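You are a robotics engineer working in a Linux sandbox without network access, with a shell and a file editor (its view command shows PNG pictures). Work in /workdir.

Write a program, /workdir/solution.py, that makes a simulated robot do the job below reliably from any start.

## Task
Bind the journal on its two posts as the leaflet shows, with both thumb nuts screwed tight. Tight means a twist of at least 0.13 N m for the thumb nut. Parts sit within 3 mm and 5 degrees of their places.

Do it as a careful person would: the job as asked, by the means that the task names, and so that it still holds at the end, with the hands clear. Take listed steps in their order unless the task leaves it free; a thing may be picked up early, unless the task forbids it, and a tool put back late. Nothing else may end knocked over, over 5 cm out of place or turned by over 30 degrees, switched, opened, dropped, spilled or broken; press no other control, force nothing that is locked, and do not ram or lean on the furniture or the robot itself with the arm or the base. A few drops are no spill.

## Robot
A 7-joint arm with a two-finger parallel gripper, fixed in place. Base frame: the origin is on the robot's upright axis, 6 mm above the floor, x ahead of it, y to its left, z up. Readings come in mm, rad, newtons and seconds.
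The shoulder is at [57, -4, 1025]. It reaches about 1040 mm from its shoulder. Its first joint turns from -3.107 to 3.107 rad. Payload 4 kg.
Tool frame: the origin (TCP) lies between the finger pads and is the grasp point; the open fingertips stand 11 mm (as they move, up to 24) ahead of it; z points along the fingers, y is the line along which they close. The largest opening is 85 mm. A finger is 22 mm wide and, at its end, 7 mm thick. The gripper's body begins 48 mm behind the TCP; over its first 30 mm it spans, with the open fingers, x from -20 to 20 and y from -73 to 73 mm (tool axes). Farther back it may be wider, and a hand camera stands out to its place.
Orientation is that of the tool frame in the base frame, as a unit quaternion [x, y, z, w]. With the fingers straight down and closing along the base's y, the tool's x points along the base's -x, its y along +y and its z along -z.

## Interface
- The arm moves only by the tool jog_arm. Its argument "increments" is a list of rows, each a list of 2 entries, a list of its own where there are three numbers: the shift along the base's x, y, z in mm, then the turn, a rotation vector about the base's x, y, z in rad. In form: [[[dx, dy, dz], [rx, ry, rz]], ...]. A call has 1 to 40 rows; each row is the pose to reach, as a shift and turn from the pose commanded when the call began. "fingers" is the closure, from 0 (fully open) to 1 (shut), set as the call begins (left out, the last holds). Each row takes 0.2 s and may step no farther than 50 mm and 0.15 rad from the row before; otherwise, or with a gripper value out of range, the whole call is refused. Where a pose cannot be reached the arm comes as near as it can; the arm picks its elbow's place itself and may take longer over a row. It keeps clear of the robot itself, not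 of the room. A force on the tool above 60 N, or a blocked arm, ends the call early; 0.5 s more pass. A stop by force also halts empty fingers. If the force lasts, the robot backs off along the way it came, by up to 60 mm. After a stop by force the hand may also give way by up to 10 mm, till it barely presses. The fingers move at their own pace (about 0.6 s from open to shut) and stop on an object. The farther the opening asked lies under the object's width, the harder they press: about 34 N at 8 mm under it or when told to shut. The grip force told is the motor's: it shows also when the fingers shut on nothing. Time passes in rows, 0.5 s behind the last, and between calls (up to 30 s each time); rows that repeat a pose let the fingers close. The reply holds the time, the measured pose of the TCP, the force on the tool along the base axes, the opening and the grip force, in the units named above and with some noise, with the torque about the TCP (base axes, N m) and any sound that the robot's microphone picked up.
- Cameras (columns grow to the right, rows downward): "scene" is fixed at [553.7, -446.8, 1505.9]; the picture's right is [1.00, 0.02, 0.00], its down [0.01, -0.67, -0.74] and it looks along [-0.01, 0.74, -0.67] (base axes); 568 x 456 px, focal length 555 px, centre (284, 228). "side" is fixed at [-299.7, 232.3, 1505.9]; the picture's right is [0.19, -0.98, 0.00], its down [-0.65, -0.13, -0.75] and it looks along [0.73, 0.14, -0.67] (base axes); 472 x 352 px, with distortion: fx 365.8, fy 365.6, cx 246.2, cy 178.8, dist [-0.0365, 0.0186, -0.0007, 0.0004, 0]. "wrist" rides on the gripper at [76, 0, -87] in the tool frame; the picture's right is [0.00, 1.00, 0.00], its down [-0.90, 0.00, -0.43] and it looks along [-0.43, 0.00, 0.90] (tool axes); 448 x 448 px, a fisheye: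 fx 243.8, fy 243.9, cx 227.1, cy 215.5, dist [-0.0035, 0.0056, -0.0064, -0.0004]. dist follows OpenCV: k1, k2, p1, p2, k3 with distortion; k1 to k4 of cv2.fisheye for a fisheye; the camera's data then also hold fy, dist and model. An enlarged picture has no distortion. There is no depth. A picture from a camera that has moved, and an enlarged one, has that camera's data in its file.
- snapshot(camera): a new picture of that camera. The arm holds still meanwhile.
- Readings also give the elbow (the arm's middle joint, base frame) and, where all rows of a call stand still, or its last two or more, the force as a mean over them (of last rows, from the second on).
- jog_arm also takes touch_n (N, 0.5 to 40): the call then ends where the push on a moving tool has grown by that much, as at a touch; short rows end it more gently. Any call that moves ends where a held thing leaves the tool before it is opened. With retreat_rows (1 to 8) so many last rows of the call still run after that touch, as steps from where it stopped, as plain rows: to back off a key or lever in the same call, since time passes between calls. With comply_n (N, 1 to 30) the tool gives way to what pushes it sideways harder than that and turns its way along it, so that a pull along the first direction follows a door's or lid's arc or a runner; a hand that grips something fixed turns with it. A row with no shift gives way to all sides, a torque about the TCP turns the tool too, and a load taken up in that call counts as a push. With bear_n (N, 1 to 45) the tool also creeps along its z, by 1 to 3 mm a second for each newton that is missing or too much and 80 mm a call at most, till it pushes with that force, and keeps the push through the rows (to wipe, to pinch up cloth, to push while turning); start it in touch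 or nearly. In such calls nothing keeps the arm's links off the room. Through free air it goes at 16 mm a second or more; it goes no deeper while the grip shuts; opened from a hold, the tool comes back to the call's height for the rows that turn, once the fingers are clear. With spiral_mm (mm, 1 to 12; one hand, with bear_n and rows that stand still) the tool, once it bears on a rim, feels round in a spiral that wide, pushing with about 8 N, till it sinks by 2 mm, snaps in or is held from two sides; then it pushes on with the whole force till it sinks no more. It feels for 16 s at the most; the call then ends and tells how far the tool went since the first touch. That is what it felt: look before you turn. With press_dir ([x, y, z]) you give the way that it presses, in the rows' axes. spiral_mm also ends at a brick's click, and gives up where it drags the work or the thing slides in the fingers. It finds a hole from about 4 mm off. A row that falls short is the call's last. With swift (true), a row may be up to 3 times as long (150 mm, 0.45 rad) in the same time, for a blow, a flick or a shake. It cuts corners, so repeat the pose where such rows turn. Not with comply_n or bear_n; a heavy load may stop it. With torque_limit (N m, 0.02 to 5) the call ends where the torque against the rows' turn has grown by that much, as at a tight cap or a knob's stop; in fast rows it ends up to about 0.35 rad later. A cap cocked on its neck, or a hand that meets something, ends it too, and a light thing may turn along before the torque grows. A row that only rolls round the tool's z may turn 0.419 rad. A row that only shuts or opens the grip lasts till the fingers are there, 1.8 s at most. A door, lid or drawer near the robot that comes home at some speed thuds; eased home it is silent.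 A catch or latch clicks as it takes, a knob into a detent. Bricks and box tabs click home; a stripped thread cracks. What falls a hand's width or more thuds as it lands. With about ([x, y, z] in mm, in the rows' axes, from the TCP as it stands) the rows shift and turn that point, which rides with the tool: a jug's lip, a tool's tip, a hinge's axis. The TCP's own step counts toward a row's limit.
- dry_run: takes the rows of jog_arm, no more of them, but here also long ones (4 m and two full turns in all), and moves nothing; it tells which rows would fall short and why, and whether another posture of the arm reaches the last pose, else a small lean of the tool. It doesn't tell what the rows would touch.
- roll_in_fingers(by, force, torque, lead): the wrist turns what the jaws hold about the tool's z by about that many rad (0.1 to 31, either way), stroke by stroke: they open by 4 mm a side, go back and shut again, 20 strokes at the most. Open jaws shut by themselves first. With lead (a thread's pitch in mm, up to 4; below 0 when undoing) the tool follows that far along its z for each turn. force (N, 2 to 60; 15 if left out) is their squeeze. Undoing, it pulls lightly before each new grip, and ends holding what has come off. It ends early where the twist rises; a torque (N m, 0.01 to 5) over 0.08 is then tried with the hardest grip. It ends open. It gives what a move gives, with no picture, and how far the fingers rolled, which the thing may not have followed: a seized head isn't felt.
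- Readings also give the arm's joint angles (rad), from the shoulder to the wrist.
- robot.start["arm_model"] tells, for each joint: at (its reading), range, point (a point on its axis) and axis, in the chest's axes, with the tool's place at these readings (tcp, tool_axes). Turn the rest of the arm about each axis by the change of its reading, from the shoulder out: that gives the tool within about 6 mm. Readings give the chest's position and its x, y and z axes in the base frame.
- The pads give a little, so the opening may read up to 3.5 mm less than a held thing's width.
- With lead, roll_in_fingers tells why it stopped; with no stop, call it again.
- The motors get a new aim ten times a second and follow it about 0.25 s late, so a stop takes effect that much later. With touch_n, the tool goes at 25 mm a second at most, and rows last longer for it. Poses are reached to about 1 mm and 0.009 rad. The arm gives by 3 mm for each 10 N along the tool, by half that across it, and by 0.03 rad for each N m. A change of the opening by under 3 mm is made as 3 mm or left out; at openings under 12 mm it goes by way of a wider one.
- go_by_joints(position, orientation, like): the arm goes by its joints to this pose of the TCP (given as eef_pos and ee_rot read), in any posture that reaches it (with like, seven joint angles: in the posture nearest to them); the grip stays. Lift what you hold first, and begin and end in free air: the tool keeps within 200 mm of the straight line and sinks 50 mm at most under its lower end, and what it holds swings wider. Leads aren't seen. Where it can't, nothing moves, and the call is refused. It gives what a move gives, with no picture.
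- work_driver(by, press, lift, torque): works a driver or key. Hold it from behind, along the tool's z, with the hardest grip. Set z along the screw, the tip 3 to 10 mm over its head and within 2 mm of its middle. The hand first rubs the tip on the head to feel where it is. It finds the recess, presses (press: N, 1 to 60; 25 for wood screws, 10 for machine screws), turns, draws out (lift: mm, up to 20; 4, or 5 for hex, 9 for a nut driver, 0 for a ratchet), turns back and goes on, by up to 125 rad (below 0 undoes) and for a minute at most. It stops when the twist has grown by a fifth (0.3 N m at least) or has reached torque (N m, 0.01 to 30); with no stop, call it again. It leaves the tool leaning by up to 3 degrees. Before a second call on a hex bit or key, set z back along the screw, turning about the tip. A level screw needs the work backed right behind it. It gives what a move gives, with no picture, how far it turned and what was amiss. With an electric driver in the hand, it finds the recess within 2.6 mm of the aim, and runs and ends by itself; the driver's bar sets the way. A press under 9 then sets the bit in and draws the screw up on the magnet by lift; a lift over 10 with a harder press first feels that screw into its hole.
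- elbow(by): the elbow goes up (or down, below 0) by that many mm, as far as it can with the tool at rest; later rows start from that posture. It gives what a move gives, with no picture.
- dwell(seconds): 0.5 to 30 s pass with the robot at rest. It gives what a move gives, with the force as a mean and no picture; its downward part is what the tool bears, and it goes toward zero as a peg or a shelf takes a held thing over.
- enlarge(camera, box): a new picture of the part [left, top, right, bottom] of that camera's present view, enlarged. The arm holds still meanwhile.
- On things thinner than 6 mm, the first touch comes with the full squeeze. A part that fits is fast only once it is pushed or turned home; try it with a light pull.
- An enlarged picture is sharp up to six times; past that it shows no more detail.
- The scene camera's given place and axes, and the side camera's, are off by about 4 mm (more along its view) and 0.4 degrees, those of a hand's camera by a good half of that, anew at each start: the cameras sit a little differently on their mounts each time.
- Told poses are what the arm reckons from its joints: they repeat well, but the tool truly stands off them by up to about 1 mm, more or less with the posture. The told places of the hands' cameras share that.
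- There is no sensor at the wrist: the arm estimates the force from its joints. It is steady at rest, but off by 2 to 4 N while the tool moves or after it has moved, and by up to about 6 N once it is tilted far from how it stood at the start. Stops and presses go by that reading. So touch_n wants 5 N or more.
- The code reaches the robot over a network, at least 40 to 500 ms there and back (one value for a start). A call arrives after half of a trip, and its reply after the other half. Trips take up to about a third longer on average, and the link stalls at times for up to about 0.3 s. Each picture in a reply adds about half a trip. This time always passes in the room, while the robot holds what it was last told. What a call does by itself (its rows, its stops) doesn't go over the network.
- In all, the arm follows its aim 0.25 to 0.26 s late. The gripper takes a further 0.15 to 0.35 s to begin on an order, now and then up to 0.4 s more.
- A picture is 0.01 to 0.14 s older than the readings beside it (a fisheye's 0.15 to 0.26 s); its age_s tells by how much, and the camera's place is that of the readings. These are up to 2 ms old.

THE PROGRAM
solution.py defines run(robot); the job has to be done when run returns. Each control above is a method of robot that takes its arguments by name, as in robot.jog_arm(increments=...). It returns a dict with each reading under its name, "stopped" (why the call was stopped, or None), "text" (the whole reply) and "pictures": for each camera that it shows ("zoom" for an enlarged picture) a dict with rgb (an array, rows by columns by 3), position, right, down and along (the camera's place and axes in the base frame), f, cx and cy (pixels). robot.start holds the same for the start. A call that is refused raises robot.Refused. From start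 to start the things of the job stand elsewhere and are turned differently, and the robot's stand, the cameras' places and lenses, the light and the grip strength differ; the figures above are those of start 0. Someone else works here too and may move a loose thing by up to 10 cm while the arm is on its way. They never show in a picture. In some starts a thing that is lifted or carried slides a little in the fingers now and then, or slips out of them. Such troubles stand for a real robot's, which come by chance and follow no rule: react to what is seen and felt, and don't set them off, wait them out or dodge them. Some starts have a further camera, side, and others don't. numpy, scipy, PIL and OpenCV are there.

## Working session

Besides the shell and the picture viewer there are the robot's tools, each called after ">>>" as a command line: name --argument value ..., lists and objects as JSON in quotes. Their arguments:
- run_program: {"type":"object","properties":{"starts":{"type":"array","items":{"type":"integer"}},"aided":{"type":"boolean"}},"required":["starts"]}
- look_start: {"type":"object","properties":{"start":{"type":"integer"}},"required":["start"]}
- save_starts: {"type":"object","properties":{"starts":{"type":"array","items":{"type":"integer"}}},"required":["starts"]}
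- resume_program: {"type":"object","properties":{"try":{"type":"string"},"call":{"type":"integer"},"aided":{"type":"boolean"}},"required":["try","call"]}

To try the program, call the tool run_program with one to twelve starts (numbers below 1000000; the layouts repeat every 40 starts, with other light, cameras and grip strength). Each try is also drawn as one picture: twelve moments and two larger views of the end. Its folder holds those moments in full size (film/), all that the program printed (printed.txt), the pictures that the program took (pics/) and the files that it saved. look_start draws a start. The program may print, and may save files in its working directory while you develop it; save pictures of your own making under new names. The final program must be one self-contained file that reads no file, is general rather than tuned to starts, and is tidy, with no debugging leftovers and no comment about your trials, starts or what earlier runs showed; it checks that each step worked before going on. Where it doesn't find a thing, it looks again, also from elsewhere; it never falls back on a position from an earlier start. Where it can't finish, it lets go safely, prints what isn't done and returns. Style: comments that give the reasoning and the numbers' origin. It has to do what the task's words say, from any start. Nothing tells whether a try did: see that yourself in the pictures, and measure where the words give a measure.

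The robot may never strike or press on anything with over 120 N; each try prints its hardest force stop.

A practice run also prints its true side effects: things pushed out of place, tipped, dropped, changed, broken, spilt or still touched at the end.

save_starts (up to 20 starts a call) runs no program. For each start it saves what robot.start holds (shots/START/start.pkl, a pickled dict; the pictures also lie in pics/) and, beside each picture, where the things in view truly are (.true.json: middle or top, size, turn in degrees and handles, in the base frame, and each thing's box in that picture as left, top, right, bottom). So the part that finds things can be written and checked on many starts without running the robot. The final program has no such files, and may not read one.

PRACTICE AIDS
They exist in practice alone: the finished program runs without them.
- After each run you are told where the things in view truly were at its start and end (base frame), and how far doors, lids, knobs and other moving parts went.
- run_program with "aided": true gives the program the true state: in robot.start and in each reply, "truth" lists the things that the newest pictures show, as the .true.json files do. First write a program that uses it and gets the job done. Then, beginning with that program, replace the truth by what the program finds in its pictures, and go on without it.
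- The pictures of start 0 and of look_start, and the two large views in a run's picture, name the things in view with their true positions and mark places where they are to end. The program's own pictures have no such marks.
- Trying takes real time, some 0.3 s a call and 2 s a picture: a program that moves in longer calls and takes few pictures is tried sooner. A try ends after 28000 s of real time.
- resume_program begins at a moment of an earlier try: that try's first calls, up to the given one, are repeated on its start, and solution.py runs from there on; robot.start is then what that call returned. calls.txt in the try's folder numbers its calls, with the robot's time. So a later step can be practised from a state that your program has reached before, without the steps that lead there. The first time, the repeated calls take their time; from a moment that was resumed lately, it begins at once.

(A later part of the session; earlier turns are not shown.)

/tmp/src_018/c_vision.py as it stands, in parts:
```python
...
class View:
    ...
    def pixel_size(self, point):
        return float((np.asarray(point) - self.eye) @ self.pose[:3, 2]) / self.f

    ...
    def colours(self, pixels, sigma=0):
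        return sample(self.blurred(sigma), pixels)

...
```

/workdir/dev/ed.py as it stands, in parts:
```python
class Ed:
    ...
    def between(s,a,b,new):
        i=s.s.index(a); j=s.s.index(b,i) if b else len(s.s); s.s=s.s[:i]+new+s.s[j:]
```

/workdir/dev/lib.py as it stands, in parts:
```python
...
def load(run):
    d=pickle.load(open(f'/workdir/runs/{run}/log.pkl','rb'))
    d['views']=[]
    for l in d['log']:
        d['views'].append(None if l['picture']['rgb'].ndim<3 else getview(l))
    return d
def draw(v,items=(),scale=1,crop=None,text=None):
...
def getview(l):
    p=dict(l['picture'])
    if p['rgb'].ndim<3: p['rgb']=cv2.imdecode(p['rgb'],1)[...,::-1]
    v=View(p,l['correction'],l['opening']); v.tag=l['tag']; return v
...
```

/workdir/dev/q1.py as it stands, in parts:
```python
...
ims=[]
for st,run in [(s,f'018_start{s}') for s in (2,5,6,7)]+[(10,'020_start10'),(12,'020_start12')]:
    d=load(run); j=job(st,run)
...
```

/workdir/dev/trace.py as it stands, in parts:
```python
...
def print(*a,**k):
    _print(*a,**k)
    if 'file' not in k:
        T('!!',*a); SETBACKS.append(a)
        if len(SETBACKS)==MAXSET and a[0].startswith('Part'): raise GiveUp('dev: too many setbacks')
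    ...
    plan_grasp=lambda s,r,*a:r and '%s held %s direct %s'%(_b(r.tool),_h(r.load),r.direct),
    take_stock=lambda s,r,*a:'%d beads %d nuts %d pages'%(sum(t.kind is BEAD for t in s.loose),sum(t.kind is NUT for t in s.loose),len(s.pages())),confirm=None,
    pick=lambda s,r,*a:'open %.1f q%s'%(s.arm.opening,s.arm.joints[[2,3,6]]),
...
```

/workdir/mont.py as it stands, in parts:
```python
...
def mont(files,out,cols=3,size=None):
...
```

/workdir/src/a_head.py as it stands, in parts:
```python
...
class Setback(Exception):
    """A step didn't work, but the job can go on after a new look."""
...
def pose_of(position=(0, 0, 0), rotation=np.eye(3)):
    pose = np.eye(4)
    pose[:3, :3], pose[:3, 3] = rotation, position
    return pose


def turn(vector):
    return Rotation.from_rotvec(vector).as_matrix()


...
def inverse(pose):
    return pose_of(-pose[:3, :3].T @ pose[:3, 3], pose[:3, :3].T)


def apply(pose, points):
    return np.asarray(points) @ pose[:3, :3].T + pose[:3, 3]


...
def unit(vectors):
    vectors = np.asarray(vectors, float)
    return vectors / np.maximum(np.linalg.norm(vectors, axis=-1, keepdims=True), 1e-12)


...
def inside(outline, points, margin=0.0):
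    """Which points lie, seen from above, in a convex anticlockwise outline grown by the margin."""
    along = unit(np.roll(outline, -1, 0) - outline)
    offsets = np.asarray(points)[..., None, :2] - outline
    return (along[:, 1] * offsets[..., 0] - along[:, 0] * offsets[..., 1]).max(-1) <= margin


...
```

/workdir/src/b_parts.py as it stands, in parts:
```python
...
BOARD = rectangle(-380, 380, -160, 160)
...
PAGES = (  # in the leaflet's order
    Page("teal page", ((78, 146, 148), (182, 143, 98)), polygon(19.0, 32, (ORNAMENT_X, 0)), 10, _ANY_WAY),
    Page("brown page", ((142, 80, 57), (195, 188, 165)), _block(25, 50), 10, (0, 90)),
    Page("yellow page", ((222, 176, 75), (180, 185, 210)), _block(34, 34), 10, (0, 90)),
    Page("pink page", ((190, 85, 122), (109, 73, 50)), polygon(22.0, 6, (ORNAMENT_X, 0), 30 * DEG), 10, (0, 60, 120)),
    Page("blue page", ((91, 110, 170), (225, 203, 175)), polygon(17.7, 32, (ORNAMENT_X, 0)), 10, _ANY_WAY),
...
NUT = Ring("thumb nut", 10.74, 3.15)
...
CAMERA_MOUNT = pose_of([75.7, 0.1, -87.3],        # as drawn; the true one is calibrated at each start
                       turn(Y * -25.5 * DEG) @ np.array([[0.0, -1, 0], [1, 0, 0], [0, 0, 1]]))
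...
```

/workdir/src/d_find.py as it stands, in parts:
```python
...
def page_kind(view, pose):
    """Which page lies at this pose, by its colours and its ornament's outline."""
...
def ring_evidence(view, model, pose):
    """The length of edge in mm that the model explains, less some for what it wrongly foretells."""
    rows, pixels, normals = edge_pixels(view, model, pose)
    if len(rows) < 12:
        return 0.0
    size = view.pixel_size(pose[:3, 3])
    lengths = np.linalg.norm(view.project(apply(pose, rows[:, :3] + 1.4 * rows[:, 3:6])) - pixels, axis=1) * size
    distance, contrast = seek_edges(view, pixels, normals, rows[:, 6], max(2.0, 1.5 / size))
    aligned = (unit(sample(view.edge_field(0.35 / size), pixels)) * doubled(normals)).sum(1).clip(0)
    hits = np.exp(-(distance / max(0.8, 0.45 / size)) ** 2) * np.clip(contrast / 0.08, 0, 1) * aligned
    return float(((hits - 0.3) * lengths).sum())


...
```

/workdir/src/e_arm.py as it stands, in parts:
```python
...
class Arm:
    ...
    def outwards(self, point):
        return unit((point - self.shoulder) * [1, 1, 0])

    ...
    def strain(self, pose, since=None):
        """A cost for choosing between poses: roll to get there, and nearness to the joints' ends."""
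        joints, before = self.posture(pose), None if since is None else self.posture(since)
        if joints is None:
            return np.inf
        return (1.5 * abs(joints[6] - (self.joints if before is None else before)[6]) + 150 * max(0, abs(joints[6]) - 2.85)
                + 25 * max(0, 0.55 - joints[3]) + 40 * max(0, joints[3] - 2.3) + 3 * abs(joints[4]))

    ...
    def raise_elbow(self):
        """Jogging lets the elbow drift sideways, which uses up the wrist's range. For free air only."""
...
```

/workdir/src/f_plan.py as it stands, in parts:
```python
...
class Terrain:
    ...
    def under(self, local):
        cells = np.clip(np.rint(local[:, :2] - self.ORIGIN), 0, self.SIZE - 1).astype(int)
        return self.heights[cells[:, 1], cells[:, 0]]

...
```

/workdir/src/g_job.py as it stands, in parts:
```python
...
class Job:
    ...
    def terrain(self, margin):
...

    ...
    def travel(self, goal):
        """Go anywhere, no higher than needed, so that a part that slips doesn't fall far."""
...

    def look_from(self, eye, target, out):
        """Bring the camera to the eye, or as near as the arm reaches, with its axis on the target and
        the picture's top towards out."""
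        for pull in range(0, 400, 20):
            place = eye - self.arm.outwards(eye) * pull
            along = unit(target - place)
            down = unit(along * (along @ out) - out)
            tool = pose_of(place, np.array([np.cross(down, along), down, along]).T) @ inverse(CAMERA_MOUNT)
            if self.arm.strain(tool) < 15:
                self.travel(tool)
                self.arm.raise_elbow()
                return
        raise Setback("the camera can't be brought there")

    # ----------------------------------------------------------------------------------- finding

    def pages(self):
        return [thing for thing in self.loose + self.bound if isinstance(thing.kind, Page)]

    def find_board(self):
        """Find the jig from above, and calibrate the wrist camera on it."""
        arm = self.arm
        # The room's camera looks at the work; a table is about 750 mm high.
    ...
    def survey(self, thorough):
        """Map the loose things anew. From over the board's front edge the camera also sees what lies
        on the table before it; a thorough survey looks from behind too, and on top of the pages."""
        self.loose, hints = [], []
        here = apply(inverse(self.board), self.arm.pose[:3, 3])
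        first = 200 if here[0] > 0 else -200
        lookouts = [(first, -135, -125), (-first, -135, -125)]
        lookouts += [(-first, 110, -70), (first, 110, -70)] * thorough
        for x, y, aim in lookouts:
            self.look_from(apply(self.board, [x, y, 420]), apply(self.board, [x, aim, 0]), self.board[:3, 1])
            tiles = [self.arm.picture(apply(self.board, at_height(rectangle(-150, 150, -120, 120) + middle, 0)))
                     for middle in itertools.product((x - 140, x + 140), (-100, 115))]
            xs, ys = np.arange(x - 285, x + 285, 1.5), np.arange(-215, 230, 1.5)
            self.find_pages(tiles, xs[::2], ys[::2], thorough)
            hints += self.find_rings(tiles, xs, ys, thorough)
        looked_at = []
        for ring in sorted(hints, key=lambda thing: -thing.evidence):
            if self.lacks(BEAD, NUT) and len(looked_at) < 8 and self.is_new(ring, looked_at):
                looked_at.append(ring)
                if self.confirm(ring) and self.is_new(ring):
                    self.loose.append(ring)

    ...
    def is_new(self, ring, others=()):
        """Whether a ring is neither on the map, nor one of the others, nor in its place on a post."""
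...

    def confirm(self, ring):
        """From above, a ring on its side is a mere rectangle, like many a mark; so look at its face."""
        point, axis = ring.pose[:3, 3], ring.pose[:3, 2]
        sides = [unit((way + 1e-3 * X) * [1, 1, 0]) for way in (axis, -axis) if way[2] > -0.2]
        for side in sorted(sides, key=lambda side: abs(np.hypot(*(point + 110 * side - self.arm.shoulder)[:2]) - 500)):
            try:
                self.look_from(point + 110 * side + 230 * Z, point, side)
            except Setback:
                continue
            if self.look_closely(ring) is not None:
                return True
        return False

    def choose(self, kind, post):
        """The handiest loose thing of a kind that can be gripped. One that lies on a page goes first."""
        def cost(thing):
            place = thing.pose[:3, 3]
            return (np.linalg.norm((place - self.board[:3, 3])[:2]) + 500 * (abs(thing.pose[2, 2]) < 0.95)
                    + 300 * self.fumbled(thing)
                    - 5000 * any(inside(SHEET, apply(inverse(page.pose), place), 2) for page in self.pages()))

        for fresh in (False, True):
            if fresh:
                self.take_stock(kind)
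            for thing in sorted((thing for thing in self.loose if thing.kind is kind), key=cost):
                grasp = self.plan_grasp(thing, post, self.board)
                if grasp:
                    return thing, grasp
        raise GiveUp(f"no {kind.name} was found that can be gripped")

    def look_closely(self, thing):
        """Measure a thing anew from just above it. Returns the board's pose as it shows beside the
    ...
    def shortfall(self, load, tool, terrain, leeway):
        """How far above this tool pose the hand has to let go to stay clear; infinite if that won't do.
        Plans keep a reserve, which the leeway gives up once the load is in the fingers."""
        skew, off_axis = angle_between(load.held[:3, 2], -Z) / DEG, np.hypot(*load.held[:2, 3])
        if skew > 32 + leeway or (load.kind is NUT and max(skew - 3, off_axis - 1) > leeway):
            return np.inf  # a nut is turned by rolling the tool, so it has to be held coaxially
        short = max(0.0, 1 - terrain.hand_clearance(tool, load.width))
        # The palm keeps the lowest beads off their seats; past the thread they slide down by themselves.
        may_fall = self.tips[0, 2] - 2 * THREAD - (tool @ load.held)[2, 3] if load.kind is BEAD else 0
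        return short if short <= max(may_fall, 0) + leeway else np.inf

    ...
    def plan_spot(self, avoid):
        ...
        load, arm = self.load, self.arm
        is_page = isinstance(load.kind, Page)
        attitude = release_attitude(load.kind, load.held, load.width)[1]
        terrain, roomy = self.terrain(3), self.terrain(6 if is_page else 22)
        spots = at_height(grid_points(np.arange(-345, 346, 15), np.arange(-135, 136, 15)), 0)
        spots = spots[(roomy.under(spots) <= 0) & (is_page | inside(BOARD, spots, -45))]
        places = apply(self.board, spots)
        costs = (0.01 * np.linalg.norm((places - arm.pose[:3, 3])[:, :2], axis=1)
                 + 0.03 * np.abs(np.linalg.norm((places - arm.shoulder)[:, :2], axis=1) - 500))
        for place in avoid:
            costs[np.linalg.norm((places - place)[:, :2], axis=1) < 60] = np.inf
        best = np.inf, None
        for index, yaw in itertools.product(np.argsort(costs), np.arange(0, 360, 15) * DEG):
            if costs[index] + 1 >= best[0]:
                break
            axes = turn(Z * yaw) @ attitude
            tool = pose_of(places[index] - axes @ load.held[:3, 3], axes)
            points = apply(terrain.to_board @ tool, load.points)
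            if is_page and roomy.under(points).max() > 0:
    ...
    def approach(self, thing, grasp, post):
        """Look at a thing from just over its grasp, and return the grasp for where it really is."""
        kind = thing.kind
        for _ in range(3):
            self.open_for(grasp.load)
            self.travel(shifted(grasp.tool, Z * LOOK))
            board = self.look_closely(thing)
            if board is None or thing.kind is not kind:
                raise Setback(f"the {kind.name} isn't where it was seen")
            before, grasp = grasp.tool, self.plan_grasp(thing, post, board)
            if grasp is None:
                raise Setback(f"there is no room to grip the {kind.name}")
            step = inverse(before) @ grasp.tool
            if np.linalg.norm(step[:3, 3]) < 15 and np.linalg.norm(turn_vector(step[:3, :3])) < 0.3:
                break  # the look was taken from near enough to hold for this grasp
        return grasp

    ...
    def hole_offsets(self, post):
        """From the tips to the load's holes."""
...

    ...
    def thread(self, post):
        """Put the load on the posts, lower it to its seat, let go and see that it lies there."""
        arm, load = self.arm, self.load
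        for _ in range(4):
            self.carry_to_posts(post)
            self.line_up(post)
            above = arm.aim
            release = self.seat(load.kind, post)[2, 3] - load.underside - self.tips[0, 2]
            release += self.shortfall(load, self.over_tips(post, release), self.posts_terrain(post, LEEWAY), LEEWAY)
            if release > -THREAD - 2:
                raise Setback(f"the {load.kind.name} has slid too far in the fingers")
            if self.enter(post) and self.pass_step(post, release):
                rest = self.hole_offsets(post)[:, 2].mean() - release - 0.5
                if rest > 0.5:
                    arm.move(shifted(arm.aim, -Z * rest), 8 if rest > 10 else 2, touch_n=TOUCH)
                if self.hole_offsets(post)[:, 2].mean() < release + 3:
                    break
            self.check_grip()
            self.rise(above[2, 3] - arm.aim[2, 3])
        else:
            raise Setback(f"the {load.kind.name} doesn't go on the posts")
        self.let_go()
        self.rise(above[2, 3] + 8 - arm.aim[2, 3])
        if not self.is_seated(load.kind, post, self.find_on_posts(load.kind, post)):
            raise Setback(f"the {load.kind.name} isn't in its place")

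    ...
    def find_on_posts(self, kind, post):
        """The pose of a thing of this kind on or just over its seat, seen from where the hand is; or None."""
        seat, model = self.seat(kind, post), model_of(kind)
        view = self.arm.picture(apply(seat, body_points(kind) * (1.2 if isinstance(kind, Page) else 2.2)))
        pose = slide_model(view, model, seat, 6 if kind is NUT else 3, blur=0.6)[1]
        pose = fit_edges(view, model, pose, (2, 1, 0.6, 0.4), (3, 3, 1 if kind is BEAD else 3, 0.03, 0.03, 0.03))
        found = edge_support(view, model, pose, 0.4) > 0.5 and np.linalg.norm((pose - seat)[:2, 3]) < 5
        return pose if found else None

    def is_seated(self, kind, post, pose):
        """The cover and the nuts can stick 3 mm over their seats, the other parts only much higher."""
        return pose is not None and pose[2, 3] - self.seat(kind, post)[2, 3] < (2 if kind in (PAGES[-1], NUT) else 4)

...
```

View /tmp/a.png

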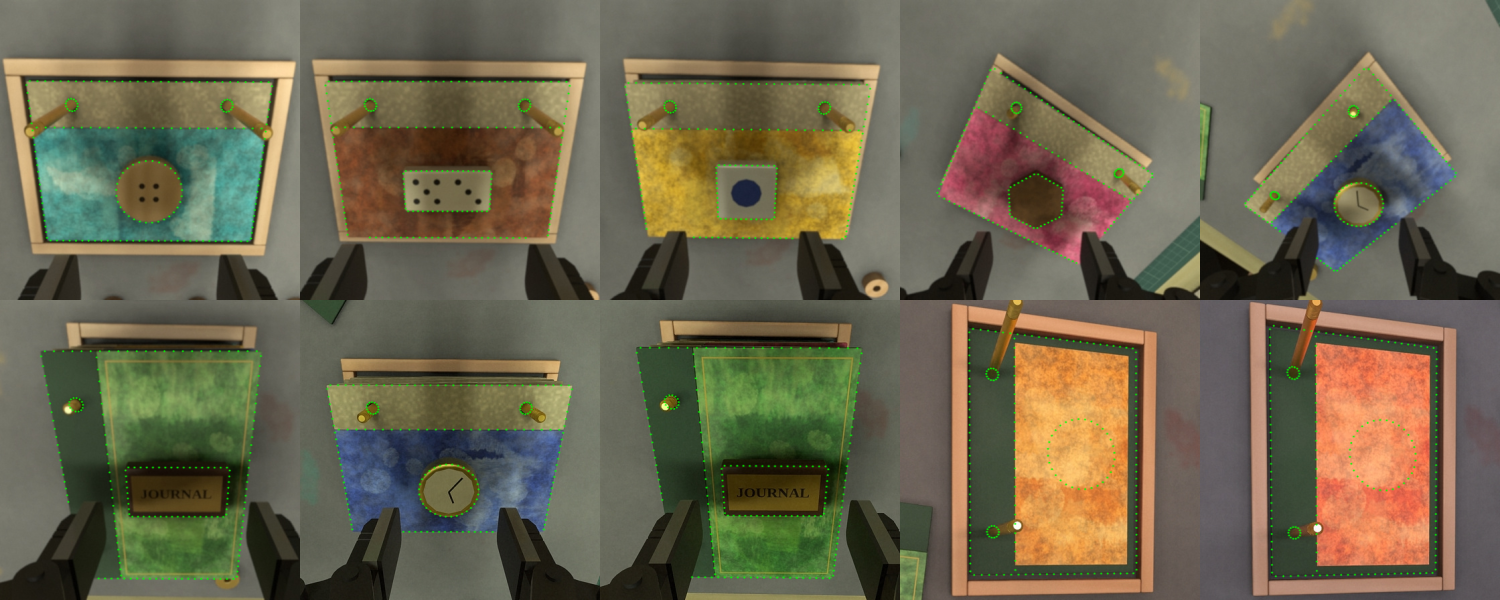

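```bash
cd /workdir && cat > dev/q2.py <<'E'
from dev.lib import *
ims=[]
for run in [f'018_start{s}' for s in (2,5,6,7)]+[f'020_start{s}' for s in (0,9,10,11,12,13)]:
    d=load(run); R=[]
    for i,l in enumerate(d['log']):
        if not ('find_rings' in l['tag'] or 'look_closely' in l['tag']): continue
        for px,e in l['fits']:
            if e<12: continue
            v=getview(l); m=np.zeros(v.rgb.shape[:2],np.uint8); cv2.fillConvexPoly(m,cv2.convexHull(px.astype(np.int32)),1)
            c=np.median(v.rgb[m>0],0); R.append((e,c[0]/c[1],c[0]/c[2]))
            if e<30 and c[0]>c[1] and c[0]>1.3*c[2] and run[:3]=='020':
                im=draw(v)
                for p in px: cv2.circle(im,tuple(np.round(p*16).astype(int)),10,(0,255,0),-1,cv2.LINE_AA,4)
                r=int(np.ptp(px,axis=0).max()*2); im=cv2.resize(cv2.getRectSubPix(im,(r,r),tuple(map(float,px.mean(0)))),(140,140)); cv2.putText(im,'%s:%d e%.0f'%(run[9:],i,e),(2,12),0,.4,(255,255,255)); ims.append(im)
    R=np.array(R); a=R[R[:,0]>34]; b=R[R[:,0]<=34]
    print(run,len(a),'R/G',np.percentile(a[:,1],[0,10,50,100]),'R/B',np.percentile(a[:,2],[0,10,50,100]),'| weak',len(b),'warm',((b[:,1]>1)&(b[:,2]>1.3)).sum())
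mont.mont(ims[:60],'/tmp/a.png',12,130)
E
python3 -m dev.q2
```

```text
018_start2 32 R/G [0.99 1.15 1.22 1.38] R/B [1.08 1.69 2.08 3.24] | weak 7 warm 4
018_start5 41 R/G [1.   1.08 1.25 1.42] R/B [1.67 1.69 2.06 5.  ] | weak 24 warm 13
018_start6 53 R/G [1.   1.   1.22 1.47] R/B [1.   1.02 2.04 5.19] | weak 20 warm 8
018_start7 28 R/G [1.   1.06 1.24 1.38] R/B [1.   1.8  2.09 4.54] | weak 3 warm 2
020_start0 36 R/G [1.19 1.2  1.22 1.57] R/B [1.56 1.59 1.73 4.14] | weak 25 warm 22
020_start9 19 R/G [1.01 1.2  1.27 1.43] R/B [1.17 1.66 1.89 2.52] | weak 4 warm 1
020_start10 19 R/G [1.   1.32 1.36 1.66] R/B [ 1.16  2.07  2.28 13.83] | weak 3 warm 1
020_start11 42 R/G [1.   1.24 1.33 1.48] R/B [1.18 1.66 1.81 3.55] | weak 41 warm 24
020_start12 39 R/G [1.05 1.24 1.26 1.38] R/B [1.03 1.59 1.67 3.68] | weak 34 warm 23
020_start13 20 R/G [0.99 1.22 1.26 1.37] R/B [0.96 1.54 1.68 2.02] | weak 11 warm 4
```

View /tmp/a.png

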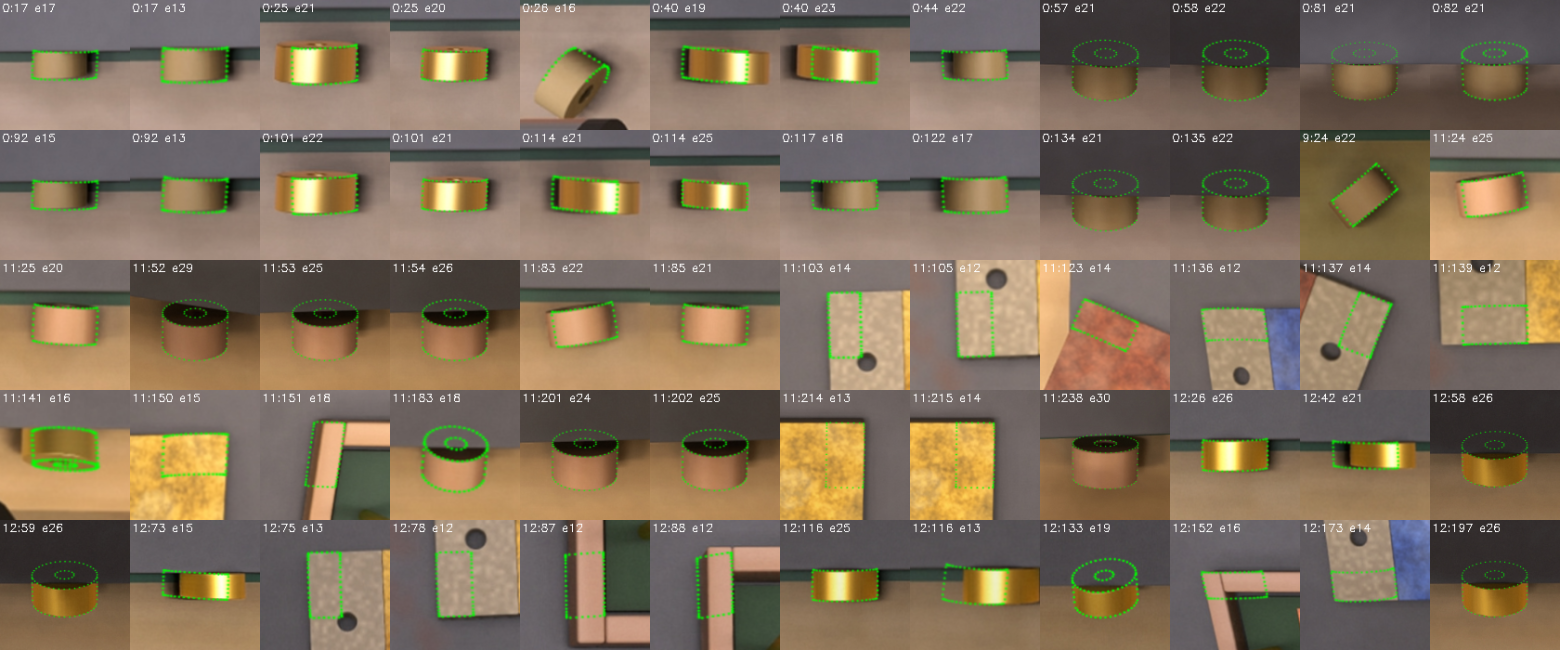

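```bash
cd /workdir && grep -n "greenish\|is_warm" src/*.py; python3 - <<'E'
import sys; sys.path.insert(0,'/workdir')
from dev.ed import Ed
with Ed('src/d_find.py') as e:
    e.rep('''    if len(rows) < 12:
        return 0.0
    size = view.pixel_size(pose[:3, 3])
    lengths =''','''    if len(rows) < 12:
        return 0.0
    red, green, _ = np.median(view.colours(0.7 * pixels + 0.3 * pixels.mean(0)), 0)
    if red < 0.85 * green:  # neither wood nor brass, but a square of the cutting mat's grid
        return 0.0
    size = view.pixel_size(pose[:3, 3])
    lengths =''')
with Ed('src/g_job.py') as e:
    e.between('    def look_from(self','    # ----------------------------------------------------------------------------------- finding','''    def look_from(self, eye, target, out):
        """Bring the camera to the eye, with its axis on the target and the picture's top towards out,
        or as near to that as the joints allow."""
        for pull, roll in itertools.product(range(0, 400, 20), (0, 0.6, -0.6)):
            place = eye - self.arm.outwards(eye) * pull
            along = unit(target - place)
            down = turn(along * roll) @ unit(along * (along @ out) - out)
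            tool = pose_of(place, np.array([np.cross(down, along), down, along]).T) @ inverse(CAMERA_MOUNT)
            if self.arm.strain(tool) < 15:
                self.travel(tool)
                self.arm.raise_elbow()
                return
        raise Setback("the camera can't be brought there")

''')
    e.rep("if self.confirm(ring) and self.is_new(ring):","if self.look_at_face(ring) is not None and self.is_new(ring):")
    e.between('    def confirm(self','    def choose(self','''    def look_at_face(self, ring):
        """From above, a ring on its side is a mere rectangle, like many a mark. So look closely at its
        faces, first at the one that is turned away from the board, whose edge may hide the other."""
        point, axis = ring.pose[:3, 3], ring.pose[:3, 2]
        sides = [unit((way + 1e-3 * X) * [1, 1, 0]) for way in (axis, -axis) if way[2] > -0.2]
        for side in sorted(sides, key=lambda side: inside(BOARD, apply(inverse(self.board), point + 20 * side))):
            with suppress(Setback):
                self.look_from(point + 110 * side + 230 * Z, point, side)
                board = self.look_closely(ring)
                if board is not None:
                    return board
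        return None

''')
    e.rep('''            board = self.look_closely(thing)
            if board is None or thing.kind is not kind:''','''            board = self.look_closely(thing)
            if board is None and isinstance(kind, Ring):
                board = self.look_at_face(thing)
            if board is None or thing.kind is not kind:''')
    e.rep("if skew > 32 + leeway or","if skew > 16 + 5 * leeway or")
    e.rep('''axis=1) - 500))
        for place in avoid:''','''axis=1) - 500)
                 + 10 * (self.terrain(36).under(spots) > 0))  # room for the open fingers at any roll
        for place in avoid:''')
    e.rep('''                if self.hole_offsets(post)[:, 2].mean() < release + 3:
                    break
''','''                if self.hole_offsets(post)[:, 2].mean() < release + 8:
                    break  # past the step, it slides the last few mm by itself
''')
    e.rep('''        return pose if found else None

    def is_seated''','''        # The sheet below has the same outline, so a page has to show its own colours too.
        return pose if found and (isinstance(kind, Ring) or page_kind(view, pose) is kind) else None

    def is_seated''')
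    e.rep("(2 if kind in (PAGES[-1], NUT) else 4)","(2 if kind in (PAGES[-1], NUT) else 3)")
with Ed('dev/trace.py') as e:
    e.rep("confirm=None","look_at_face=None")
E
./build.sh dev/trace.py && time python3 dev/mock.py && grep -c . /tmp/mock/trace.txt; grep '!!' /tmp/mock/trace.txt
```

```text
1836 solution.py
The journal is bound and both nuts are tight.
1047.0000000000005 [('teal', 6), ('brown', 19), ('yellow', 32), ('pink', 45), ('blue', 58), ('front', 71), ('spacer', 37), ('spacer', 37), ('spacer', 50), ('spacer', 24), ('spacer', 50), ('spacer', 11), ('spacer', 63), ('spacer', 11), ('spacer', 24), ('spacer', 63), ('thumb', 76), ('thumb', 76)]
261
!! The journal is bound and both nuts are tight.
!! 1047.0000000000005 [('teal', 6), ('brown', 19), ('yellow', 32), ('pink', 45), ('blue', 58), ('front', 71), ('spacer', 37), ('spacer', 37), ('spacer', 50), ('spacer', 24), ('spacer', 50), ('spacer', 11), ('spacer', 63), ('spacer', 11), ('spacer', 24), ('spacer', 63), ('thumb', 76), ('thumb', 76)]
real	0m58.211s
user	0m57.580s
sys	0m0.700s
```

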